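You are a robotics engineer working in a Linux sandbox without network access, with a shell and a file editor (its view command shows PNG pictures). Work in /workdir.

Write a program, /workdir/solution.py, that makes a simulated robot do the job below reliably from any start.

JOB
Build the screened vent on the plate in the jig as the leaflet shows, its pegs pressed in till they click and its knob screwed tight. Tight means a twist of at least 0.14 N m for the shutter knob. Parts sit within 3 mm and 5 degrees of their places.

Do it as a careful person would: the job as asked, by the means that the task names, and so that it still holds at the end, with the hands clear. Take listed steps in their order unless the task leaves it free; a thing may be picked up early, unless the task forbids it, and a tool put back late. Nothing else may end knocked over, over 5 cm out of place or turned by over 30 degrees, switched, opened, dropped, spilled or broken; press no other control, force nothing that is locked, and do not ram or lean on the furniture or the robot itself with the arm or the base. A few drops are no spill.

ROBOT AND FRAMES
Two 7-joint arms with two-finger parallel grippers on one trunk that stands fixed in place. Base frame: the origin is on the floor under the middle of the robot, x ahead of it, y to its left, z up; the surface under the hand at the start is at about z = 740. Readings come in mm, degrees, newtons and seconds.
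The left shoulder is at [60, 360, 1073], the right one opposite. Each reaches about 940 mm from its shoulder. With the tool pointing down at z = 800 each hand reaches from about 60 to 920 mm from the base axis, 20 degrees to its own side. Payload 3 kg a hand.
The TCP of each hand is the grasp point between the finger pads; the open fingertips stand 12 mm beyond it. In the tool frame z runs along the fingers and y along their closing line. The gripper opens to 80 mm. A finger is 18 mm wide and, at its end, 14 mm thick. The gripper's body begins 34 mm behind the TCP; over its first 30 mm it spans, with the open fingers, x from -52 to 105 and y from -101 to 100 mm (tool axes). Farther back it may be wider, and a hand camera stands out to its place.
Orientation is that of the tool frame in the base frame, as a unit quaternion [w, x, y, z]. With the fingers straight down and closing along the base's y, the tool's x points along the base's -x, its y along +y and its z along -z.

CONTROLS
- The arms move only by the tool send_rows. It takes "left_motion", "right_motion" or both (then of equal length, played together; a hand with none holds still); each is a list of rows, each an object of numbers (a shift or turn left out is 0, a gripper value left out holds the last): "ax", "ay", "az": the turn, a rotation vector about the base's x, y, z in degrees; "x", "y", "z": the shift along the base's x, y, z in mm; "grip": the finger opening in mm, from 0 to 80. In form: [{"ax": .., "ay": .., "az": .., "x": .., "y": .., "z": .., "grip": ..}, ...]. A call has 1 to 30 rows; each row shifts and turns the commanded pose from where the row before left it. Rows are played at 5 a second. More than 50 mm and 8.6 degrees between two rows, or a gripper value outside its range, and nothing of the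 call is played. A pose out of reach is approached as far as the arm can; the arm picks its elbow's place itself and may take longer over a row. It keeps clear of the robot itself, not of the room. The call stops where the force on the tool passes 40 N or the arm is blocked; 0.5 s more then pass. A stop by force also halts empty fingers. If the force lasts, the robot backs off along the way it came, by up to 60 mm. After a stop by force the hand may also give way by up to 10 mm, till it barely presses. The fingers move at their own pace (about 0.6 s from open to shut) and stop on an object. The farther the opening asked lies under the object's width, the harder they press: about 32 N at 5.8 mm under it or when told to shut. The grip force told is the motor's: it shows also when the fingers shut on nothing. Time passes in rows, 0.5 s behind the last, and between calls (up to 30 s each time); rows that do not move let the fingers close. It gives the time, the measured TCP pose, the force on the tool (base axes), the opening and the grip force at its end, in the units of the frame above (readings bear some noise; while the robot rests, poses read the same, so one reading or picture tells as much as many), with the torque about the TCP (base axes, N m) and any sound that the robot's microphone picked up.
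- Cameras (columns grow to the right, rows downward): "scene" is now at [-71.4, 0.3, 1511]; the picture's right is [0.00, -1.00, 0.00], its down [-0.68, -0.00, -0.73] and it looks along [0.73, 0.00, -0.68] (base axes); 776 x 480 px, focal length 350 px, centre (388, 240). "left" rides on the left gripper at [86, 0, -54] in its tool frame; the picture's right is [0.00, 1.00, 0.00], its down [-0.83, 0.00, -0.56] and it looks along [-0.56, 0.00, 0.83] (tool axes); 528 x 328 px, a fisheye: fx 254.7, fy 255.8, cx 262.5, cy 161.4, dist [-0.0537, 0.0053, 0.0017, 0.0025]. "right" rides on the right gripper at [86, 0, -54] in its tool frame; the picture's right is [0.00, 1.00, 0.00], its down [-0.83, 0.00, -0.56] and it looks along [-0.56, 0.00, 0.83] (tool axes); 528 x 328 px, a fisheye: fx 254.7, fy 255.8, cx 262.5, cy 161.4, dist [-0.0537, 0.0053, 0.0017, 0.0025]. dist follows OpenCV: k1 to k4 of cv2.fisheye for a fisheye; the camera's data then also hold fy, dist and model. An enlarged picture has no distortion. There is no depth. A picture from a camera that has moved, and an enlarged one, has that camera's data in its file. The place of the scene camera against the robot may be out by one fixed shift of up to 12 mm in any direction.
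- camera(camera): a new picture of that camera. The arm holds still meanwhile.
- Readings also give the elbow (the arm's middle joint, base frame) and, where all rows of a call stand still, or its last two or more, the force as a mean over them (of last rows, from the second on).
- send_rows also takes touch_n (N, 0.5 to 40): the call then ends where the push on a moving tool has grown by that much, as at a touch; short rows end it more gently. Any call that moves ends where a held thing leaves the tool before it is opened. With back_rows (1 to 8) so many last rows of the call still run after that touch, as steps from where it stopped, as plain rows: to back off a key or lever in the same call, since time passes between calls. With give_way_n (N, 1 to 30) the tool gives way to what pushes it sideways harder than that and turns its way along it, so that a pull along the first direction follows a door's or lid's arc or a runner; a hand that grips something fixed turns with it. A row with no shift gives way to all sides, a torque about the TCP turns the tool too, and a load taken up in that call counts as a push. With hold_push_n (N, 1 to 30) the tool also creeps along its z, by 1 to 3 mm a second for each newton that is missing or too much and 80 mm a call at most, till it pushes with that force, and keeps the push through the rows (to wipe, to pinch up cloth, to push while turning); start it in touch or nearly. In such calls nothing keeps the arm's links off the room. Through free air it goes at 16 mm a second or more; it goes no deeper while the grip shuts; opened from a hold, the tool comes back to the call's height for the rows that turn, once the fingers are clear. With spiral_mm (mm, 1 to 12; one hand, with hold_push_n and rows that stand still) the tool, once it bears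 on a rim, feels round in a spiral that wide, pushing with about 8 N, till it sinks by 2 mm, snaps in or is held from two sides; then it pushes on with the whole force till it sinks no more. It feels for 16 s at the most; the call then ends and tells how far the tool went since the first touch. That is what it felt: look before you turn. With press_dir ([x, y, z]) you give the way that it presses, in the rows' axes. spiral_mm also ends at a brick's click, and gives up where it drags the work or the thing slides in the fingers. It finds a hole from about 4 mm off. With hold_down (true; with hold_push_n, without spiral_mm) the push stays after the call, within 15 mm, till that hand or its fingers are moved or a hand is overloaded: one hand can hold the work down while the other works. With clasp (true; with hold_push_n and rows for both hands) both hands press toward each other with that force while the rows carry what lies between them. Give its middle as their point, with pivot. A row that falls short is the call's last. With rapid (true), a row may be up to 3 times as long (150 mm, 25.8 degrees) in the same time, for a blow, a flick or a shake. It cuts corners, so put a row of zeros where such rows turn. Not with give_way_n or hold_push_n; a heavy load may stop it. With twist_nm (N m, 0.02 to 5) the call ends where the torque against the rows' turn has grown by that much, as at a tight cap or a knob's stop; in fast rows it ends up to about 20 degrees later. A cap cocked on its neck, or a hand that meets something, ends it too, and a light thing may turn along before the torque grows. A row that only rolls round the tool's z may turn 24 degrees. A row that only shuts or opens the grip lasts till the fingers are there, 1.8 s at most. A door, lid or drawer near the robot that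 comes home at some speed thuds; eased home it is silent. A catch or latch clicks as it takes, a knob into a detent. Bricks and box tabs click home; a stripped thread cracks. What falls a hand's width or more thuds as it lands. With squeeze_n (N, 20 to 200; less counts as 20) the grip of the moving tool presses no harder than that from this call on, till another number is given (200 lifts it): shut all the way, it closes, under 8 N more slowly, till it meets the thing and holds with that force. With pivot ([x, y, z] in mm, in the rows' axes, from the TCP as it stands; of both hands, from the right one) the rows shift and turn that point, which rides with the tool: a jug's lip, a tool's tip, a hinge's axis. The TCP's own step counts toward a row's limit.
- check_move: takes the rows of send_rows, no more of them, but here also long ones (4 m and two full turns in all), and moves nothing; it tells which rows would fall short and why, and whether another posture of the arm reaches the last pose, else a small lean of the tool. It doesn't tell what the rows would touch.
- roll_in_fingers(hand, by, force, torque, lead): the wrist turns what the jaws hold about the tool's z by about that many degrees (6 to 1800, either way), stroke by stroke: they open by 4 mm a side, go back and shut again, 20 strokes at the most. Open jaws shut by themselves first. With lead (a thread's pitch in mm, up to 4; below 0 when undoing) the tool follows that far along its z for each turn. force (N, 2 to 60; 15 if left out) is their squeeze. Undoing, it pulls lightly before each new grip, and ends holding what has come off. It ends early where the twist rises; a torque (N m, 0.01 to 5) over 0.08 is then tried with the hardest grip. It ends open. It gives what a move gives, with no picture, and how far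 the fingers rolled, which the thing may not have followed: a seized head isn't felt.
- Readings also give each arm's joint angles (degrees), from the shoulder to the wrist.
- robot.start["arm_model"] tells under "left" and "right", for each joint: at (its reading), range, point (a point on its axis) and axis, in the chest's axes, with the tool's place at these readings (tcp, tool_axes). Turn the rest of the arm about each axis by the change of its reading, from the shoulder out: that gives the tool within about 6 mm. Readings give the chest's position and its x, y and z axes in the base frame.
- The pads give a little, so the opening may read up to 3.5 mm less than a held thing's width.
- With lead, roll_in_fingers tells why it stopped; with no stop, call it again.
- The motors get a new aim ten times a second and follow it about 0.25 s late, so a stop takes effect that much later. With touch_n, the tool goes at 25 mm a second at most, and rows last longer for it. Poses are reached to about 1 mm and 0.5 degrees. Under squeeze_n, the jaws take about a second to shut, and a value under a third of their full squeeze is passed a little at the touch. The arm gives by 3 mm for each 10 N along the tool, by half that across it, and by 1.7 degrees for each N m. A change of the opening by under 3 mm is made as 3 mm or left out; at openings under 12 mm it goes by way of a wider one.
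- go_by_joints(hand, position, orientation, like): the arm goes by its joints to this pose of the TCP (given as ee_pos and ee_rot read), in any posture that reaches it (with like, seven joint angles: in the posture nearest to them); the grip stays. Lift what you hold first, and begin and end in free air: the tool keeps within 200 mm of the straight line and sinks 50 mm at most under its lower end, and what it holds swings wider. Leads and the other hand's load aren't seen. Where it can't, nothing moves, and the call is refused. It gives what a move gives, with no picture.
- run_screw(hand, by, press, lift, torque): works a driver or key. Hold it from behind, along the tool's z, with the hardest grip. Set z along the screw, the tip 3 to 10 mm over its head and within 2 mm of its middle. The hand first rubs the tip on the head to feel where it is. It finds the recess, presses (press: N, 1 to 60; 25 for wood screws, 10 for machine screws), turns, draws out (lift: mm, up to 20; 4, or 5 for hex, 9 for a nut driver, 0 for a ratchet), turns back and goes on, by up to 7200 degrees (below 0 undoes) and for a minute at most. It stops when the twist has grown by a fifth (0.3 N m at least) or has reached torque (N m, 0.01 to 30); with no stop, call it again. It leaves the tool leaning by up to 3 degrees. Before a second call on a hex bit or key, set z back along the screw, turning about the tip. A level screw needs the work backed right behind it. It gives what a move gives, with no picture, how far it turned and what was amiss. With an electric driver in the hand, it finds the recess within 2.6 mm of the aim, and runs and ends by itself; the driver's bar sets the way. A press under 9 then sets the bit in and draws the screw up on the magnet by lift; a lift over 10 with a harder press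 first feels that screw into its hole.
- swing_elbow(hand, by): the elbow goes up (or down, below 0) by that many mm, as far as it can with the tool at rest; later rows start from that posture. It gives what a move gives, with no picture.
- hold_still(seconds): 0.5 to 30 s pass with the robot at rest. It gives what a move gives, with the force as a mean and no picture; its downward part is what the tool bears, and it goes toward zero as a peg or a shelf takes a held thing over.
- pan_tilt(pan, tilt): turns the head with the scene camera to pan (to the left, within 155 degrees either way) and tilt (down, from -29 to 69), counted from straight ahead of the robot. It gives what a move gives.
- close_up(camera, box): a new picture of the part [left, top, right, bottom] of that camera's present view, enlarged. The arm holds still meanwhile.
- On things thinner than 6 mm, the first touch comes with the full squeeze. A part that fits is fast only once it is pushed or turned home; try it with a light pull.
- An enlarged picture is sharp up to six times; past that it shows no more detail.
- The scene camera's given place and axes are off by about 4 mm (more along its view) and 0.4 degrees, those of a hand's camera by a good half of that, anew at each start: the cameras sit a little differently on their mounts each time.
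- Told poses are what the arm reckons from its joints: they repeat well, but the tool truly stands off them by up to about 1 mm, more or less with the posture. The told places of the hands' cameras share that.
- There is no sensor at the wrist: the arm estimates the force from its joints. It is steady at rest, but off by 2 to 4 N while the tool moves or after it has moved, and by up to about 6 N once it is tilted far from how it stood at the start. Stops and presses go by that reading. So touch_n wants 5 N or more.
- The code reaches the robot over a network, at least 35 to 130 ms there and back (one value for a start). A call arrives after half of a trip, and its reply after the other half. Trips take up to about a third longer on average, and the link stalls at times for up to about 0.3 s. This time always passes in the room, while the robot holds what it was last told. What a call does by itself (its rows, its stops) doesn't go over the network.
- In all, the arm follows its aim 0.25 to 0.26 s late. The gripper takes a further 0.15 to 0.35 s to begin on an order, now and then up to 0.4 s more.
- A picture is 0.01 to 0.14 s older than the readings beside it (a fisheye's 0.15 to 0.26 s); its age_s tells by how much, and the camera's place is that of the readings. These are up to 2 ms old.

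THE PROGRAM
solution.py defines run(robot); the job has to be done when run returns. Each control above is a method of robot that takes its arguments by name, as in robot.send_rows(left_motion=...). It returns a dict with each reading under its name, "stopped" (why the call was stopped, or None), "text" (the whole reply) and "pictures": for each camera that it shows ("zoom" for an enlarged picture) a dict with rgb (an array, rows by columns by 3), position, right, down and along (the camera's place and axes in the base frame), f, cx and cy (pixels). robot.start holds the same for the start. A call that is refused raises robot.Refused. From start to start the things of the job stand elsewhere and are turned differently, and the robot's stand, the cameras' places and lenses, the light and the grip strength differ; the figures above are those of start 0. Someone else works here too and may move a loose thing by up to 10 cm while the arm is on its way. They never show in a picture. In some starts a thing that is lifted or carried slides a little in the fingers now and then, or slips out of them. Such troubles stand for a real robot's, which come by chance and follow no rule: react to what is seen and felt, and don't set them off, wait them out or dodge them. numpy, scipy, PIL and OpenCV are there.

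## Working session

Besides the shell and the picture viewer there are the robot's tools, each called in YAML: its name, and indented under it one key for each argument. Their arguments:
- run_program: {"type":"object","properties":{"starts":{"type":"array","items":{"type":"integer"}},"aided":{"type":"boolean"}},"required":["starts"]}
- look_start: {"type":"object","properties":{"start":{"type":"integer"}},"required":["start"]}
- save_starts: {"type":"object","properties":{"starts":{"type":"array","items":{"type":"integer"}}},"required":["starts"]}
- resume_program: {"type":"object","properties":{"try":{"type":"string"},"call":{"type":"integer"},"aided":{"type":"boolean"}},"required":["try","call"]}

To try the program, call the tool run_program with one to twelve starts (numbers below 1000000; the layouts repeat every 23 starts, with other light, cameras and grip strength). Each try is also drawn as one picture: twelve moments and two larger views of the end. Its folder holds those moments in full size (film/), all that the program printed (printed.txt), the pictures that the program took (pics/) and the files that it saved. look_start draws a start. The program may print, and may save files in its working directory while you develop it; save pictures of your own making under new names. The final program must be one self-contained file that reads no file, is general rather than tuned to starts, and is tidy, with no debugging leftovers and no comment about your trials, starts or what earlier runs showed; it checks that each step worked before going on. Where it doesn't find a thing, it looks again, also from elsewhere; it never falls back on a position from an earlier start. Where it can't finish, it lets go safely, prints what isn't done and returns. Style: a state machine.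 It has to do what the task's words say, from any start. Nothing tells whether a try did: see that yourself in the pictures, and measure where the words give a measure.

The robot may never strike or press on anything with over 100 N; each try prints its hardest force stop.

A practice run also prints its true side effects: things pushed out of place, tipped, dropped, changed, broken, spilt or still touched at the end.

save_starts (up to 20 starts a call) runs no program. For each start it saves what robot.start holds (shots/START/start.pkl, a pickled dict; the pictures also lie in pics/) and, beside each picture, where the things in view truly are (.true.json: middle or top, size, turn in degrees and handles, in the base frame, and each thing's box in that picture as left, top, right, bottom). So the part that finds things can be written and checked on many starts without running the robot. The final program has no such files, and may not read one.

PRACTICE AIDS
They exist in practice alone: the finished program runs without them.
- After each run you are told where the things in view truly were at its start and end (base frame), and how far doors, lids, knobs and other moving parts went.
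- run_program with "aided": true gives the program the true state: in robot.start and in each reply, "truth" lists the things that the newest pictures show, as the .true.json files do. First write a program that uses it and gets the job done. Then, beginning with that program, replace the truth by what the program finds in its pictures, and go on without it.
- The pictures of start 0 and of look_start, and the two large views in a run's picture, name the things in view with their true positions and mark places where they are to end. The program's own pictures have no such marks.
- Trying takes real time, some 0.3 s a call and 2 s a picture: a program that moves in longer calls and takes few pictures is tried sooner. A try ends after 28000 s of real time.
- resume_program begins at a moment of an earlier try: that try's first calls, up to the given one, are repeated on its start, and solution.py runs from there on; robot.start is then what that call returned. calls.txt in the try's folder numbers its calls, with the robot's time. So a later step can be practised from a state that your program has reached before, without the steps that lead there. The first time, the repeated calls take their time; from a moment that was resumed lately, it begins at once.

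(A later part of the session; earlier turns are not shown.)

```bash
cd /workdir; ls; wc -l src/*.py; cat solution.py | head -30
```

```text
data
dev
pics
runs
shots
solution.py
src
start0
   180 src/a_geometry.py
   160 src/b_shapes.py
   169 src/c_vision.py
   248 src/d_arms.py
   321 src/e_bench.py
   118 src/f_grasps.py
   340 src/g_handling.py
   466 src/h_job.py
  2002 total
import sys; sys.path.insert(0,'/workdir/dev')
from harness import *
def run(robot):
    drops(robot,knob=(0.9,2),peg=(0.35,2),guide=(0.5,1),shutter=(0.4,1),screen=(0.4,1)); go(robot)
```

```bash
cd /workdir; python dev/build.py; diff solution.py dev/sol_v2.py && echo same; cat src/a_geometry.py src/b_shapes.py
```

```text
1992 lines
same
"""Builds the screened vent on the plate in the jig: screen, shutter, two guides, four pegs, knob.

Things are found by fitting their edges in enlarged pictures. Grasps are chosen by reach and clearance.
Lengths are in mm and angles in degrees; a pose is a 4 x 4 matrix.
"""
import collections
import contextlib
import enum
import itertools
from typing import NamedTuple

import cv2
import numpy as np
from scipy import fft, ndimage
from scipy.spatial.transform import Rotation

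# ---------------------------------------------------------------- geometry

X, Y, Z = np.eye(3)


def unit(v):
    return v / np.maximum(np.linalg.norm(v, axis=-1, keepdims=True), 1e-9)


def turn(vector):
    return Rotation.from_rotvec(np.asarray(vector, float), degrees=True).as_matrix()


def turn_vector(rotation):
    return Rotation.from_matrix(rotation).as_rotvec(degrees=True)


def pose(position=(0, 0, 0), rotation=np.eye(3)):
    result = np.eye(4)
    result[:3, :3], result[:3, 3] = rotation, position
    return result


def inverse(t):
    return pose(-t[:3, :3].T @ t[:3, 3], t[:3, :3].T)


def apply(t, points):
    return np.asarray(points, float) @ t[:3, :3].T + t[:3, 3]


def shifted(t, shift):
    return pose(t[:3, 3] + shift, t[:3, :3])


def turned(t, vector, about):
    """The pose turned by a rotation vector about a point."""
    rotation = turn(vector)
    return pose(about + rotation @ (t[:3, 3] - about), rotation @ t[:3, :3])


def raised(poses, by):
    return pose(Z * by) @ poses


def dot(a, b):
    return np.sum(a * b, -1, keepdims=True)


def heading(v):
    return np.degrees(np.arctan2(v[..., 1], v[..., 0]))


def direction(angle):
    return np.array([np.cos(np.radians(angle)), np.sin(np.radians(angle)), 0.0])


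def wrap(angle):
    return (angle + 180) % 360 - 180


def angle_between(a, b):
    return np.degrees(np.arccos(np.clip(unit(a) @ unit(b), -1, 1)))


def least_turn(a, b):
    """The smallest rotation vector that brings direction a to direction b."""
    return unit(np.cross(a, b)) * angle_between(a, b)


def between(a, b, shares, spin=0):
    """Poses on the way from a to b: a turn about the vertical (spin adds whole turns) and a tilt, side by side."""
    z, w = Rotation.from_matrix(b[:3, :3] @ a[:3, :3].T).as_quat()[2:]
    yaw = wrap(2 * np.degrees(np.arctan2(z, w))) + 360 * spin
    tilt = turn_vector(turn(-Z * yaw) @ b[:3, :3] @ a[:3, :3].T)
    shares = np.reshape(shares, (-1, 1))
    poses = np.tile(np.eye(4), (len(shares), 1, 1))
    poses[:, :3, :3] = turn(shares * Z * yaw) @ turn(shares * tilt) @ a[:3, :3]
    poses[:, :3, 3] = a[:3, 3] + shares * (b[:3, 3] - a[:3, 3])
    return poses


def steps(poses):
    """The shifts and rotation vectors from each pose to the next."""
    poses = np.asarray(poses)
    return np.diff(poses[:, :3, 3], axis=0), turn_vector(poses[1:, :3, :3] @ poses[:-1, :3, :3].transpose(0, 2, 1))


def apart(a, b):
    """Distance and angle between two poses."""
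    return tuple(float(np.linalg.norm(step)) for step in steps([a, b]))


class Boxes:
    """Oriented boxes: middles, axes (as columns) and half sizes."""

    def __init__(self, middle, axes, half):
        self.middle, self.axes, self.half = middle, axes, half

    @classmethod
    def spanning(cls, *spans):
        """Upright boxes, each given as (x0, x1, y0, y1, z0, z1)."""
        spans = np.array(spans, float).reshape(-1, 3, 2)
        return cls(spans.mean(2), np.tile(np.eye(3), (len(spans), 1, 1)), np.abs(np.diff(spans)[..., 0]) / 2)

    def __len__(self):
        return len(self.middle)

    def __getitem__(self, which):
        return Boxes(self.middle[which], self.axes[which], self.half[which])

    def __add__(self, other):
        return Boxes(*(np.concatenate(pair) for pair in
                       ((self.middle, other.middle), (self.axes, other.axes), (self.half, other.half))))

    def at(self, t):
        return Boxes(apply(t, self.middle), t[:3, :3] @ self.axes, self.half)

    def grown(self, by):
        return Boxes(self.middle, self.axes, self.half + by)

    def corners(self):
        signs = np.array(list(itertools.product((-1, 1), repeat=3)))
        return self.middle[:, None] + np.einsum("bij,bkj->bki", self.axes, signs * self.half[:, None])

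    def local(self, points):
        return np.einsum("pbi,bij->pbj", np.reshape(points, (-1, 1, 3)) - self.middle, self.axes)

    def distance(self, points):
        """Distance of every point from every box."""
        return np.linalg.norm(np.maximum(np.abs(self.local(points)) - self.half, 0), axis=2)

    def hide(self, points, eye):
        """Which of the points lie behind a box as seen from the eye."""
        start = self.local(points)
        way = self.local(eye) - start
        way[np.abs(way) < 1e-9] = 1e-9
        a, b = (-self.half - start) / way, (self.half - start) / way
        enter, leave = np.minimum(a, b).max(2), np.maximum(a, b).min(2)
        return ((enter < leave) & (leave > 0) & (enter < 1)).any(1)

    def clearance(self, poses, others, horizon=30.0):
        """For each pose of these boxes, their least separation from the others, at most the horizon."""
        poses = np.reshape(poses, (-1, 4, 4))
        middle = (np.einsum("kij,bj->kbi", poses[:, :3, :3], self.middle) + poses[:, None, :3, 3]).reshape(-1, 3)
        axes = (poses[:, None, :3, :3] @ self.axes).reshape(-1, 3, 3)
        half = np.tile(self.half, (len(poses), 1))
        extent = np.einsum("bij,bj->bi", np.abs(axes), half)
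        other_extent = np.einsum("bij,bj->bi", np.abs(others.axes), others.half)
        rough = (np.abs(middle[:, None] - others.middle) - extent[:, None] - other_extent).max(2)
        mine, theirs = np.nonzero(rough < horizon)
        a, b = axes[mine].transpose(0, 2, 1), others.axes[theirs].transpose(0, 2, 1)
        tests = unit(np.concatenate([a, b, np.cross(a[:, :, None], b[:, None]).reshape(-1, 9, 3)], 1))
        gap = (np.abs(tests @ (middle[mine] - others.middle[theirs])[..., None])
               - np.abs(tests @ axes[mine]) @ half[mine, :, None]
               - np.abs(tests @ others.axes[theirs]) @ others.half[theirs, :, None])[..., 0]
        gap[np.linalg.norm(tests, axis=2) < 0.5] = -np.inf
        least = np.full(len(poses), float(horizon))
        np.minimum.at(least, mine // len(self), gap.max(1))
        return least


NOTHING = Boxes.spanning()


# ---------------------------------------------------------------- shapes


def line(a, b, spacing=3.0):
    """Points along an edge, with its direction."""
    a, b = np.array(a, float), np.array(b, float)
    count = max(2, int(np.linalg.norm(b - a) / spacing))
    points = a + (b - a) * ((np.arange(count) + 0.5) / count)[:, None]
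    return np.hstack([points, np.tile(unit(b - a), (count, 1))])


def rectangle(x0, x1, y0, y1, z, spacing=3.0):
    corners = [(x0, y0, z), (x1, y0, z), (x1, y1, z), (x0, y1, z)]
    return np.vstack([line(corners[i - 1], corners[i], spacing) for i in range(4)])


def ring(x, y, z, radius, count=16):
    angles = np.arange(count) * 2 * np.pi / count
    c, s, zero = np.cos(angles), np.sin(angles), np.zeros(count)
    return np.stack([x + radius * c, y + radius * s, z + zero, -s, c, zero], 1)


def block(x0, x1, y0, y1, z0, z1, spacing=3.0):
    return np.vstack([rectangle(x0, x1, y0, y1, z, spacing) for z in (z0, z1)]
                     + [line((x, y, z0), (x, y, z1), spacing) for x in (x0, x1) for y in (y0, y1)])


class Shape:
    """A rigid thing: the boxes that hold it, its edges, and the (z, radius) profile of a turned part of it."""

    def __init__(self, name, boxes, edges=(), profile=(), screens=None):
        self.name, self.boxes = name, boxes
        self.edges = np.vstack([np.zeros((0, 6)), *edges])
        self.profile = np.reshape(profile, (-1, 2)).astype(float)
        self.turned = len(self.profile) > 0
        self.screens = (boxes if screens is None else screens).grown(-0.15)
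        self.radius = np.linalg.norm(boxes.corners(), axis=2).max()

    def outline(self, eye):
        """The points and directions of the edges that show from an eye in the shape's own frame."""
        edges = np.vstack([self.edges, *self._turned_edges(eye)])
        hidden = self.screens.hide(edges[:, :3], eye)
        if self.turned:
            rays = edges[:, None, :3] + unit(eye - edges[:, :3])[:, None] * np.geomspace(0.7, 45, 22)[:, None]
            radius = np.interp(rays[..., 2], *self.profile.T, left=0, right=0)
            hidden |= (np.hypot(rays[..., 0], rays[..., 1]) < radius - 0.12).any(1)
        return edges[~hidden, :3], edges[~hidden, 3:]

    def _turned_edges(self, eye):
        """The rings that are sharp or lie on the silhouette, and the silhouette's lines between them."""
        normals = np.vstack([(-1, 0), unit(np.diff(self.profile, axis=0))[:, ::-1] * [-1, 1], (1, 0)])
        for (z, radius), below, above in zip(self.profile, normals, normals[1:]):
            edge = ring(0, 0, z, radius, int(radius * 4) + 4)
            sight = np.column_stack([np.full(len(edge), eye[2] - z), edge[:, :2] @ eye[:2] / radius - radius])
            yield edge[((sight @ below) * (sight @ above) < 0) | (below @ above < 0.5)]
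        for (z0, r0), (z1, r1) in zip(self.profile, self.profile[1:]):
            cosine = (r0 + (r1 - r0) / (z1 - z0) * (eye[2] - z0)) / max(np.hypot(*eye[:2]), 1e-6)
            if abs(cosine) < 1 and z1 - z0 > 1:
                for side in (-1, 1):
                    out = direction(heading(eye) + side * np.degrees(np.arccos(cosine)))
                    yield line(out * r0 + Z * z0, out * r1 + Z * z1, 1.2)


SIDES = (-1, 1)
SLOTS = (-57.5, -23.7, 23.7, 57.5)
HOLE_X, HOLE_Y = 43.0, 85.0
SCREEN_THICK, SHUTTER_THICK, STUD_HIGH, GUIDE_THICK = 5.0, 11.0, 11.0, 18.0
GUIDE_HOLE, GUIDE_REBATE = 3.5, 6.0
PEG_HEAD, PEG_LONG = 12.0, 42.0
KNOB_HIGH = 37.0

# The jig's frame lies in the middle of the plate's top, x across the plate and away from the robot.
PLATE_HIGH = 28.0
POSTS = [span for a in SIDES for b in SIDES for span in
         ((a * 57.8, a * 70, b * 70, b * 122.3, -16, 10), (a * 29.5, a * 70, b * 110.3, b * 122.3, -16, 10))]
JIG = Shape(
    "jig",
    Boxes.spanning((-88, 88, -140, 140, -PLATE_HIGH, -16), (-57.5, 57.5, -110, 110, -16, 0), *POSTS),
    [rectangle(-57.5, 57.5, -110, 110, 0), rectangle(-88, 88, -140, 140, -16, 6),
     rectangle(-23.6, 23.6, -75.6, 75.6, 0)]
    + [ring(a * HOLE_X, b * HOLE_Y, 0, 4.1) for a in SIDES for b in SIDES]
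    + [rectangle(-17.8, 17.8, y - 7.8, y + 7.8, -5.5) for y in SLOTS],
    screens=Boxes.spanning((-88, 88, -140, 140, -PLATE_HIGH, -16), *POSTS,
                           *[(a * 23.6, a * 57.5, -110, 110, -16, 0) for a in SIDES],
                           *[(-57.5, 57.5, b * 75.6, b * 110, -16, 0) for b in SIDES]))

# The other frames lie in the middle of the thing's underside, x along its length.
RACK = Shape("rack", Boxes.spanning((-85, 85, -14, 14, 0, 28), (-100, 100, -14, 14, 0, 6)),
             [rectangle(-85, 85, -14, 14, 28), rectangle(-100, 100, -14, 14, 6)]
             + [ring(x, 0, 28, 4.6, 10) for x in (-67.5, -22.5, 22.5, 67.5)])
STAND = Shape("stand", Boxes.spanning((-80, 80, -45, 45, 0, 5), *[(-72, 72, a * 24, a * 36, 5, 14) for a in SIDES]),
              [rectangle(-80, 80, -45, 45, 5)] + [rectangle(-72, 72, a * 24, a * 36, 14, 6) for a in SIDES])
LEAFLET_LEAN = pose(rotation=turn(Y * 26))
LEAFLET = Shape("leaflet", Boxes.spanning((-8, 8, -212, 212, 0, 300)).at(LEAFLET_LEAN),
                [line(*apply(LEAFLET_LEAN, [(0, y0, z0), (0, y1, z1)]), 5) for y0, z0, y1, z1 in
                 [(-202, 0, 202, 0), (-194, 7, 194, 7), (-194, 136, 194, 136)]
                 + [(y, 7, y, 136) for y in (-202, -194, -97, 0, 97, 194, 202)]], screens=NOTHING)
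SCREEN = Shape("screen", Boxes.spanning((-75, 75, -23, 23, 0, SCREEN_THICK)),
               [block(-75, 75, -23, 23, 0, SCREEN_THICK), rectangle(-70, 70, -18, 18, SCREEN_THICK)])
SHUTTER = Shape("shutter",
                Boxes.spanning((-85, 85, -27, 27, 0, SHUTTER_THICK),
                               (-3, 3, -3, 3, SHUTTER_THICK, SHUTTER_THICK + STUD_HIGH)),
                [block(-85, 85, -27, 27, 0, SHUTTER_THICK)]
                + [rectangle(x - 8, x + 8, -18, 18, SHUTTER_THICK) for x in SLOTS])
GUIDE = Shape("guide", Boxes.spanning((-110, 110, -18, 18, 0, GUIDE_THICK)),
              [rectangle(-109.7, 109.7, -17.65, 17.65, GUIDE_THICK), line((-110, 18, 0), (110, 18, 0)),
               line((-102, -18, 11.3), (102, -18, 11.3))]
              + [line((x, y, 0), (x, y, GUIDE_THICK)) for x in (-110, 110) for y in (-18, 18)]
              + [line((x, -18, 0), (x, 18, 0)) for x in (-110, 110)]
              + [ring(a * HOLE_Y, GUIDE_HOLE, GUIDE_THICK, 4.5, 24) for a in SIDES])
KNOB = Shape("knob", Boxes.spanning((-11, 11, -11, 11, 0, 18), (-15.5, 15.5, -15.5, 15.5, 18, KNOB_HIGH)),
             profile=[(0, 11), (17, 10), (22.5, 15.5), (33.5, 15.5), (KNOB_HIGH, 11)], screens=NOTHING)

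# A peg's frame lies in the middle of its head, z pointing away from its tip.
PEG_TIP = PEG_LONG - PEG_HEAD / 2
PEG = Shape("peg", Boxes.spanning((-8, 8, -8, 8, -6, 6), (-4, 4, -4, 4, -PEG_TIP, -6)),
            profile=[(-PEG_TIP, 2.6), (1.6 - PEG_TIP, 4), (-6.01, 4), (-6, 8), (3.6, 8), (6, 5.6)], screens=NOTHING)
PARTS = SCREEN, SHUTTER, GUIDE, KNOB, PEG

GUIDE_X = 39.5
GUIDE_SEATS = [pose(X * side * GUIDE_X, turn(Z * -side * 90)) for side in SIDES]
JIG_WITH_GUIDES = Shape(
    "jig with guides", sum((GUIDE.boxes.at(seat) for seat in GUIDE_SEATS), JIG.screens.grown(0.15)),
    [JIG.edges] + [np.hstack([apply(seat, GUIDE.edges[:, :3]), GUIDE.edges[:, 3:] @ seat[:3, :3].T])
                   for seat in GUIDE_SEATS])
SHUTTER_IN_GUIDES = Shape(
    "shutter in guides",
    Boxes.spanning((-85, 85, -27, 27, 0, SHUTTER_THICK),
                   *[(-110, 110, a * (GUIDE_X - 17.65), a * (GUIDE_X + 17.65), 0, GUIDE_THICK) for a in SIDES]),
    [line((x, -18, SHUTTER_THICK), (x, 18, SHUTTER_THICK), 2) for x in (-85, 85, *np.add.outer(SLOTS, (-8, 8)).flat)]
    + [line((-70, y, GUIDE_THICK), (70, y, GUIDE_THICK))
       for y in np.outer(SIDES, (GUIDE_X - 17.65, GUIDE_X + 17.65)).flat])

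# The hand's shapes are given in the tool frame.
CAMERA_MOUNT = pose((85.6, 0, -55), turn(Y * -34.23) @ np.column_stack([Y, -X, Z]))
PALM = Boxes.spanning((-20, 20, -102, 102, -50, -34), (-31, 31, -104, 104, -125, -50), (-53, -28, -18, 18, -85, -44))
WRIST = Boxes.spanning((-50, 50, -85, 85, -190, -113), (-70, 70, -70, 70, -290, -190))
CAMERA_BODY = (Boxes.spanning((-15, 15, -14, 14, -27, 0)).at(CAMERA_MOUNT)
               + Boxes.spanning((20, 80, -6, 6, -98, -68)))


def finger_boxes(gap):
    steps = ((8.8, 0, 14, -6.4, 9), (6, 0, 14, 9, 11.5), (10, 7, 20, -15, -6.4), (10.5, 10, 25.5, -36, -15))
    return Boxes.spanning(*[(-wide, wide, side * (gap / 2 + y0), side * (gap / 2 + y1), z0, z1)
                            for wide, y0, y1, z0, z1 in steps for side in SIDES])


def hand_boxes(gap):
    return finger_boxes(gap) + PALM + WRIST + CAMERA_BODY


def finger_shape(gap):
    """The edges of the fingertips, in the frame of the hand's camera."""
    ends = np.array([((8.75, 0.5, -6.3), (8.75, 7.3, -6.3)), ((-8.75, 0.5, -6.3), (-8.75, 7.3, -6.3)),
                     ((7.7, 8.22, -6.3), (-7.7, 8.22, -6.3)), ((8.7, 9.2, -5.8), (8.7, 9.2, 6.7)),
                     ((8.2, 0.5, 9.1), (8.2, 12, 9.1)), ((8.7, 14.04, -5.8), (8.7, 14.04, 6.7))]) + Y * gap / 2
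    seen = inverse(CAMERA_MOUNT)
    return Shape("fingers", finger_boxes(gap).at(seen),
                 [line(*apply(seen, pair * [1, side, 1]), 0.5) for pair in ends for side in SIDES], screens=NOTHING)
```

```bash
cd /workdir; cat src/c_vision.py src/d_arms.py
```

```text
# ---------------------------------------------------------------- vision


def sample(image, uv):
    """The picture's values at the points uv; zero outside it."""
    uv = (uv - 0.5).astype(np.float32)
    return cv2.remap(image, uv[..., 0], uv[..., 1], cv2.INTER_LINEAR)


def edge_field(shade):
    """Per pixel: the strength of the sharp edge there, how sure it is, and its doubled normal angle."""
    def slopes(blur):
        smooth = cv2.GaussianBlur(shade, (0, 0), blur)
        return cv2.Sobel(smooth, -1, 1, 0, ksize=1, scale=0.5), cv2.Sobel(smooth, -1, 0, 1, ksize=1, scale=0.5)

    fx, fy, cx, cy = np.array([*slopes(1.1), *slopes(4.0)]) / (cv2.GaussianBlur(shade, (0, 0), 5.0) + 24)
    hx, hy = fx - cx, fy - cy
    xx, yy, xy = (fx * hx).mean(2), (fy * hy).mean(2), (fx * hy + fy * hx).mean(2)
    strength = np.sqrt(np.maximum(xx + yy, 0))
    noise = 3.0 * np.percentile(strength[strength > 0], 40) + 0.002 if strength.any() else 1.0
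    size = np.hypot(xx - yy, xy) + 1e-12
    return np.dstack([strength, strength ** 2 / (strength ** 2 + noise ** 2), (xx - yy) / size, xy / size]
                     ).astype(np.float32)


class View:
    """An enlarged picture, its camera's pose, and the boxes of the robot that stand in it."""

    def __init__(self, picture, camera, blockers=NOTHING, tool=None):
        self.shade = picture["rgb"].astype(np.float32)
        self.f, self.centre = picture["f"], np.array([picture["cx"], picture["cy"]])
        self.size = np.array(self.shade.shape[1::-1])
        self.camera, self.blockers, self.tool = camera, blockers, tool
        self.field = edge_field(self.shade)

    @property
    def eye(self):
        return self.camera[:3, 3]

    def project(self, points):
        local = (points - self.eye) @ self.camera[:3, :3]
        return self.centre + self.f * local[..., :2] / np.maximum(local[..., 2:], 1e-3)

    def shows(self, points, blockers=NOTHING):
        uv = self.project(points)
        return ((uv > 4) & (uv < self.size - 4)).all(1) & ~(self.blockers + blockers).hide(points, self.eye)

    def outline(self, shape, t, blockers):
        """The shape's edge points that show, with their directions."""
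        points, ways = shape.outline(apply(inverse(t), self.eye))
        points, ways = apply(t, points), ways @ t[:3, :3].T
        shown = self.shows(points, blockers)
        return points[shown], ways[shown]

    def edges_near(self, points, ways, middle, reach, keep=4):
        """For each edge point, the nearest picture edges along its normal and how a small motion shifts it.

        Gives their offsets (px), their weights, the offset's change with a shift and a turn about the middle,
        and the normals.
        """
        uv = self.project(points)
        along = unit(self.project(points + 0.2 * ways) - uv)
        normal = along[:, ::-1] * [-1, 1]
        local = (points - self.eye) @ self.camera[:3, :3]
        slope = np.column_stack([normal, -(normal * local[:, :2]).sum(1) / local[:, 2]]) * self.f / local[:, 2:]
        slope = slope @ self.camera[:3, :3].T
        change = np.hstack([slope, np.radians(np.cross(points - middle, slope))])
        steps = np.arange(-reach - 1, reach + 1.1)
        across = uv[:, None] + steps[:, None] * normal[:, None]
        field = np.mean([sample(self.field, across + side * along[:, None]) for side in (-1.5, 0, 1.5)], 0)
        match = (field[..., 2] * (normal[:, :1] ** 2 - normal[:, 1:] ** 2)
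                 + field[..., 3] * 2 * normal[:, :1] * normal[:, 1:])
        before, here, after = field[:, :-2, 0], field[:, 1:-1, 0], field[:, 2:, 0]
        weight = ((here > before) & (here >= after)) * (field[..., 1] * np.maximum(match, 0) ** 3)[:, 1:-1]
        offset = steps[1:-1] + np.clip(0.5 * (before - after) / np.minimum(before - 2 * here + after, -1e-9), -1, 1)
        best = np.argsort(-weight, 1)[:, :keep]
        return np.take_along_axis(offset, best, 1), np.take_along_axis(weight, best, 1), change, normal


class Fit(NamedTuple):
    """A fitted pose and how much of the edges was found: in the mean over their directions, and over their points."""
    pose: np.ndarray
    score: float = 0.0
    share: float = 0.0


def fit(shape, start, views, blockers=NOTHING, freedom=(5, 5, 5, 5, 5, 5), reach=3.0, axes=np.eye(3)):
    """Moves the shape from the start until its edges lie on those in the views.

    Freedom is how far it is expected to move along and about the axes, reach how far off an edge may lie.
    """
    t, moved = start, np.zeros(6)
    both = np.kron(np.eye(2), axes)
    prior = both / np.square(np.maximum(freedom, 1e-3)) @ both.T
    for share in (1.0, 0.45, 0.2, 0.0):
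        found = []
        for view in views:
            points, ways = view.outline(shape, t, blockers)
            if len(points):
                scale = view.f / np.mean((points - view.eye) @ view.camera[:3, 2])
                span = max(share * reach * scale, 2.5)
                found.append((*view.edges_near(points, ways, t[:3, 3], int(min(span, 60)) + 2),
                              np.full(len(points), span)))
        if not found:
            return Fit(start)
        offset, weight, change, normals, span = (np.concatenate(part) for part in zip(*found))
        step = np.zeros(6)
        for narrowing in np.geomspace(0.55, 0.3, 6):
            width = (span * narrowing)[:, None]
            near = weight * np.exp(-0.5 * ((offset - (change @ step)[:, None]) / width) ** 2)
            belief = near / (near.sum(1, keepdims=True) + 0.15) / (2 * width ** 2)
            stiffness = change.T @ (change * belief.sum(1)[:, None]) + prior
            step = np.linalg.solve(stiffness, change.T @ (belief * offset).sum(1) - prior @ moved)
        t, moved = shifted(turned(t, step[3:], t[:3, 3]), step[:3]), moved + step
    hit = (weight * np.exp(-0.5 * ((offset - (change @ step)[:, None]) / 1.2) ** 2)).max(1)
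    spread = np.linalg.det(normals.T * hit @ normals) / np.linalg.det(normals.T @ normals + 3 * np.eye(2))
    return Fit(t, np.sqrt(max(spread, 0)), hit.sum() / (len(hit) + 3))


def detect(shape, view, poses, middle, half, height, cell, blockers=NOTHING, count=4):
    """Slides the shape, in each of the given poses, over a level area; gives the best places with their scores."""
    fine = max(1, int(round(cell * view.f / np.linalg.norm(np.append(middle[:2], height) - view.eye))))
    cells = (2 * (np.array(half) + shape.radius) / cell).astype(int)
    corner = middle[:2] - cells * cell / 2

    def grid(split):
        gx, gy = np.meshgrid(*(corner[i] + (np.arange(cells[i] * split) + 0.5) * cell / split for i in (0, 1)))
        return np.dstack([gx, gy, np.full_like(gx, height)])

    uv = view.project(grid(fine))
    level = cv2.remap(view.shade, *(uv - 0.5).astype(np.float32).transpose(2, 0, 1), cv2.INTER_LINEAR,
                      borderMode=cv2.BORDER_REPLICATE)
    edges = edge_field(level)
    edges = cv2.resize(edges[..., 2:] * edges[..., 1:2], tuple(cells), interpolation=cv2.INTER_AREA)
    edges = cv2.GaussianBlur(edges, (0, 0), 0.7)
    mask = np.ones(view.shade.shape[:2], np.uint8)
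    for corners in (view.blockers + blockers).grown(0.8).corners():
        outline = np.clip(view.project(corners), -8000, 8000).astype(np.int32)
        cv2.fillConvexPoly(mask, cv2.convexHull(outline), 0)
    edges *= sample(mask, view.project(grid(1)))[..., None]
    size = [fft.next_fast_len(n) for n in edges.shape[:2]]
    spectrum = fft.fft2(edges[..., 0] + 1j * edges[..., 1], size)

    best, which = np.zeros(size), np.zeros(size, int)
    for index, t in enumerate(poses):
        t = shifted(t, np.append(middle[:2], 0))
        points, ways = shape.outline(apply(inverse(t), view.eye))
        ends = apply(t, np.stack([points, points + 0.2 * ways])) - view.eye
        ends = (view.eye + ends * (height - view.eye[2]) / ends[..., 2:])[..., :2]
        way = unit(ends[1] - ends[0])
        column, row = np.round((ends[0] - middle[:2]) / cell).astype(int).T
        stencil = np.zeros(size, np.complex64)
        np.add.at(stencil, (row % size[0], column % size[1]), -(way[:, 0] + 1j * way[:, 1]) ** 2 / len(way))
        score = fft.ifft2(spectrum * fft.fft2(stencil).conj()).real
        which[score > best] = index
        best = np.maximum(best, score)

    rows, columns = np.nonzero((best == ndimage.maximum_filter(best, int(10 / cell) | 1)) & (best > 0))
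    places = corner + (np.column_stack([columns, rows]) + 0.5) * cell
    inside = np.nonzero((np.abs(places - middle[:2]) <= half).all(1))[0]
    inside = inside[np.argsort(-best[rows[inside], columns[inside]])[:count]]
    return [(best[rows[i], columns[i]], shifted(poses[which[rows[i], columns[i]]], np.append(places[i], 0)))
            for i in inside]



def best_of(fits):
    return max(fits, key=lambda found: found.score)

# ---------------------------------------------------------------- arms


class Trouble(Exception):
    """A step that did not work."""


class OutOfReach(Trouble):
    """A move that the arm could not finish from its posture."""


@contextlib.contextmanager
def reported(step):
    """Prints the trouble that ends a step, instead of passing it on."""
    try:
        yield
    except Trouble as trouble:
        print(f"{step}: {trouble}")
        log('TROUBLE', trouble)


EASY_JOINTS = [0, 0, 0, 130, 0, 50, 0]
SHOULDER = np.array([60, 360, 1073.0])
UPPER_ARM, FOREARM, FOREARM_KINK, WRIST_BACK, WRIST_ASIDE = 326.6, 392.8, 12.1, 207.0, 88.0
LONGEST_STRETCH = 714.0
DOWN = np.diag([-1.0, 1.0, -1.0])
PICTURE_SIZES = {"scene": (776, 480), "left": (528, 328), "right": (528, 328)}


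def leaning(yaw, lean=0.0, toward=0.0):
    """A tool that points down, turned by the yaw, with its tip then leaned toward a heading."""
    return turn(np.cross(direction(toward), Z) * lean) @ turn(Z * yaw) @ DOWN


def camera_pose(picture):
    axes = np.column_stack([picture["right"], picture["down"], picture["along"]])
    return pose(picture["position"], Rotation.from_matrix(axes).as_matrix())


class Link:
    """The robot, with its newest readings."""

    def __init__(self, robot):
        self.robot, self.readings, self.lenses = robot, robot.start, robot.start["pictures"]
        self.heard = set()

    def call(self, control, **arguments):
        try:
            self.readings = getattr(self.robot, control)(**arguments)
        except self.robot.Refused as refusal:
            raise Trouble(f"{control} was refused: {refusal}") from refusal
        self.heard |= {sound for sound in ("click", "snap", "crack") if sound in str(self.readings.get("heard"))}
        return self.readings

    def zoom(self, name, camera, points):
        """An enlarged picture that takes in the points, from the camera at the given pose."""
        lens, size = self.lenses[name], np.array(PICTURE_SIZES[name])
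        local = apply(inverse(camera), points)
        if "dist" in lens:
            angle = np.arctan2(np.hypot(local[:, :1], local[:, 1:2]), local[:, 2:])
            uv = unit(local[:, :2]) * angle * (1 + lens["dist"][0] * angle ** 2 + lens["dist"][1] * angle ** 4)
        else:
            uv = local[:, :2] / np.maximum(local[:, 2:], 1)
        uv = uv * lens["f"] + [lens["cx"], lens["cy"]]
        box = np.concatenate([np.clip(uv.min(0), 0, size - 40), np.clip(uv.max(0), 40, size)])
        try:
            return self.robot.close_up(camera=name, box=[int(edge) for edge in box])["pictures"]["zoom"]
        except self.robot.Refused as refusal:
            raise Trouble(f"no picture: {refusal}") from refusal


class Hand:
    """One arm with its gripper and camera."""

    def __init__(self, link, side):
        self.link, self.side, self.sign = link, side, 1 if side == "left" else -1
        self.shoulder = SHOULDER * [1, self.sign, 1]
        self.home = pose((380, 540 * self.sign, 980), DOWN)
        self.aim, self.camera_error = self.tool, np.eye(4)
        self.part, self.grasp = None, None

    def reading(self, name):
        return np.array(self.link.readings[f"{self.side}_{name}"], float)

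    @property
    def tool(self):
        return pose(self.reading("ee_pos"), Rotation.from_quat(np.roll(self.reading("ee_rot"), -1)).as_matrix())

    @property
    def gap(self):
        return float(self.reading("finger_gap"))

    @property
    def load(self):
        """The boxes of what the hand holds, in the tool frame."""
        return self.part.shape.boxes.at(inverse(self.grasp)) if self.part else NOTHING

    def outward(self, point):
        return heading(point - self.shoulder)

    def posture(self, tools):
        """With the elbow up: shoulder-to-wrist distance, the wrist's bend, its sideways part, and its roll."""
        tools = np.reshape(tools, (-1, 4, 4))
        along = tools[:, :3, 2]
        flange = tools[:, :3, 3] - WRIST_BACK * along - self.shoulder
        out = unit(flange * [1, 1, 0])
        ahead = unit(out - (along - Z) * dot(out, along) / np.maximum(1 - along[:, 2:], 1e-3))
        across, offset = np.cross(along, ahead), ahead
        for _ in range(3):
            wrist = flange - WRIST_ASIDE * offset
            stretch = np.linalg.norm(wrist, axis=1, keepdims=True)
            line_of_arm = wrist / stretch
            cosine = (FOREARM ** 2 + stretch ** 2 - UPPER_ARM ** 2) / (2 * FOREARM * stretch)
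            dip = np.arccos(np.clip(cosine, -1, 1)) + np.radians(FOREARM_KINK)
            forearm = line_of_arm * np.cos(dip) - unit(Z - line_of_arm * line_of_arm[:, 2:]) * np.sin(dip)
            bend, aside = dot(forearm, ahead), dot(forearm, across)
            offset = unit(ahead * (np.maximum(bend, 0) + 0.15) + across * aside)
        roll = self.sign * heading(np.einsum("kji,kj->ki", tools[:, :3, :3], -offset))
        return stretch[:, 0], bend[:, 0], aside[:, 0], wrap(roll + 45) - 45

    def strain(self, tools):
        """How awkward each pose is for the arm: 0 is easy, infinite is out of reach."""
        stretch, bend, aside, roll = self.posture(tools)
        possible = ((stretch < LONGEST_STRETCH) & (stretch > 250) & (np.abs(roll + 45) < 152)
                    & ((bend > 0.05) | (self.sign * aside > 0.08)))
        cost = (np.maximum(stretch - 700, 0) / 10) ** 2 + (np.maximum(np.abs(roll + 45) - 130, 0) / 20) ** 2
        return np.where(possible, cost + 4 * np.maximum(-bend, 0), np.inf)

    def play(self, rows, **options):
        """Sends rows; gives the reason if they were stopped."""
        for first in range(0, len(rows), 30):
            reply = self.link.call("send_rows", **{f"{self.side}_motion": rows[first:first + 30]}, **options)
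            if reply["stopped"]:
                self.aim = self.tool
                return reply["stopped"]
        return None

    def follow(self, path, pace=30.0, turn_pace=7.5, rest=0, **options):
        """Moves through closely spaced poses, easing in and out; the paces are per row."""
        path = np.array([self.aim, *path])
        shifts, turns = (np.linalg.norm(step, axis=1) for step in steps(path))
        clock = np.append(0, np.cumsum(np.maximum(shifts / pace, turns / turn_pace) + 1e-9))
        count = int(np.ceil(clock[-1])) + 2
        speeds = np.minimum(np.minimum(np.arange(count), np.arange(count)[::-1]) * 0.4 + 0.3, 1)
        places = np.interp(np.cumsum(speeds) / speeds.sum() * clock[-1], clock, np.arange(len(path)))
        firsts = np.minimum(places.astype(int), len(path) - 2)
        poses = [between(path[i], path[i + 1], place - i)[0] for i, place in zip(firsts, places)]
        rows = [dict(zip(("x", "y", "z", "ax", "ay", "az"), map(float, step)))
                for step in np.hstack(steps([self.aim, *poses]))]
        self.aim = path[-1]
        return self.play(rows + [{}] * rest, **options)

    def move(self, target, pace=30.0, **options):
        return self.follow([target], pace, **options)

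    def shift(self, start, target, pace, **options):
        """Moves the tool, which was found to stand at the start, by what it lacks of the target."""
        return self.move(target @ inverse(start) @ self.aim, pace, rest=1, **options)

    def correct(self, target, pace, **options):
        return self.shift(self.tool, target, pace, **options)

    def rub(self, first, second, sink):
        """Swings the tool round an ellipse with the given half axes, about its aim, while the aim sinks."""
        shares = np.linspace(0, 1, 73)[1:, None]
        swing = np.sin(6 * np.pi * shares) * first + np.cos(6 * np.pi * shares) * second
        shifts = swing * np.minimum(1, 5 * np.minimum(shares, 1 - shares)) - Z * sink * np.minimum(1, 0.5 + shares)
        stopped = self.follow([shifted(self.aim, shift) for shift in shifts], 1.6)
        if stopped:
            raise Trouble(stopped)

    def check_hold(self):
        if self.gap < 3:
            raise Trouble(f"the {self.part.shape.name} has left the fingers")

    def route(self, target, obstacles):
        """The lowest and straightest way to the target that keeps within reach and clear of the obstacles."""
        boxes, shares, ways = hand_boxes(self.gap) + self.load, np.linspace(0, 1, 31), []
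        for rise, pull, spin in itertools.product((0, 20, 45, 80, 130), (0, 60, 150, 260), (0, -1, 1)):
            across = between(raised(self.aim, rise), raised(target, rise), shares, spin)
            inward = unit((self.shoulder - across[:, :3, 3]) * [1, 1, 0])
            across[:, :3, 3] += inward * pull * np.sin(np.pi * shares)[:, None]
            if np.abs(np.diff(self.posture(across)[3])).max() > 150:
                continue
            faults = (np.isinf(self.strain(across[1:-1])).sum()
                      + 3 * (12 - boxes.clearance(across, obstacles, 12).min()))
            ways.append((faults, [*across, target]))
            if not faults:
                break
        faults, way = min(ways, key=lambda entry: entry[0], default=(np.inf, None))
        if faults > 30:
            raise Trouble("there is no free way")
        return way

    @property
    def wound_up(self):
        """Whether the upper arm has gone round into a posture that leaves its joints little room."""
        return np.abs(self.reading("joint angles")[[0, 2]]).max() > 105

    def unwind(self):
        """Goes home by the joints, into an easy posture."""
        self.link.call("go_by_joints", hand=self.side, position=self.home[:3, 3].tolist(), like=EASY_JOINTS,
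                       orientation=np.roll(Rotation.from_matrix(self.home[:3, :3]).as_quat(), 1).tolist())
        self.aim = self.tool

    def travel(self, target, obstacles):
        if abs(np.prod(np.sin(np.radians(self.reading("joint angles")[1:3])))) > 0.3:
            self.link.call("swing_elbow", hand=self.side, by=200)
        self.aim = self.tool
        stopped = self.follow(self.route(target, obstacles), 22 if self.part else 45, rest=1)
        distance, angle = apart(self.tool, target)
        log('joints', self.side, self.reading("joint angles").round().tolist(), np.round(self.posture(self.tool), 2).ravel().tolist())
        if stopped or distance > 10 or angle > 4:
            self.aim = self.tool
            raise (Trouble(stopped) if stopped else OutOfReach(f"the {self.side} hand fell short by {distance:.0f} mm"))

    def grip(self, opening):
        rows = [{"grip": float(np.clip(opening, 0, 80))}]
        if self.play(rows):
            self.play(rows)

    def look(self, points):
        """An enlarged view of the points, as far as they lie within 38 degrees of their middle."""
        camera = self.tool @ CAMERA_MOUNT @ self.camera_error
        rays = unit(np.reshape(points, (-1, 3)) - camera[:3, 3])
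        middle = unit(rays.mean(0))
        rays = [turn(least_turn(middle, ray) * min(1, 38 / (angle_between(middle, ray) + 1e-6))) @ middle
                for ray in rays]
        picture = self.link.zoom(self.side, camera, camera[:3, 3] + rays)
        told = camera_pose(picture)
        tool = told @ inverse(CAMERA_MOUNT)
        return View(picture, told @ self.camera_error, (finger_boxes(self.gap).grown(0.7) + PALM).at(tool), tool)

    def calibrate(self):
        """Finds how the camera sits on its mount from where it sees the fingertips, if they show well enough."""
        self.camera_error = np.eye(4)
        fingers, freedom = finger_shape(self.gap), (3, 3, 4, 0.25, 0.25, 0.25)
        corners = [Boxes.spanning((-11, 11, side * (self.gap / 2 - 4), side * (self.gap / 2 + 20), -10, 14)).corners()
                   for side in SIDES]
        pictures = [self.link.zoom(self.side, CAMERA_MOUNT, box[0]) for box in corners]
        views = [View(picture, np.eye(4)) for picture in pictures]
        best = best_of(fit(fingers, pose(guess), views, freedom=freedom, reach=1.5)
                       for guess in itertools.product((-3, 0, 3), (-3, 0, 3), (-5, 0, 5)))
        best = fit(fingers, best.pose, views, freedom=freedom, reach=0.8)
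        if best.score > 0.45:
            self.camera_error = inverse(best.pose)
        log('calibrated', round(best.score, 2))
```

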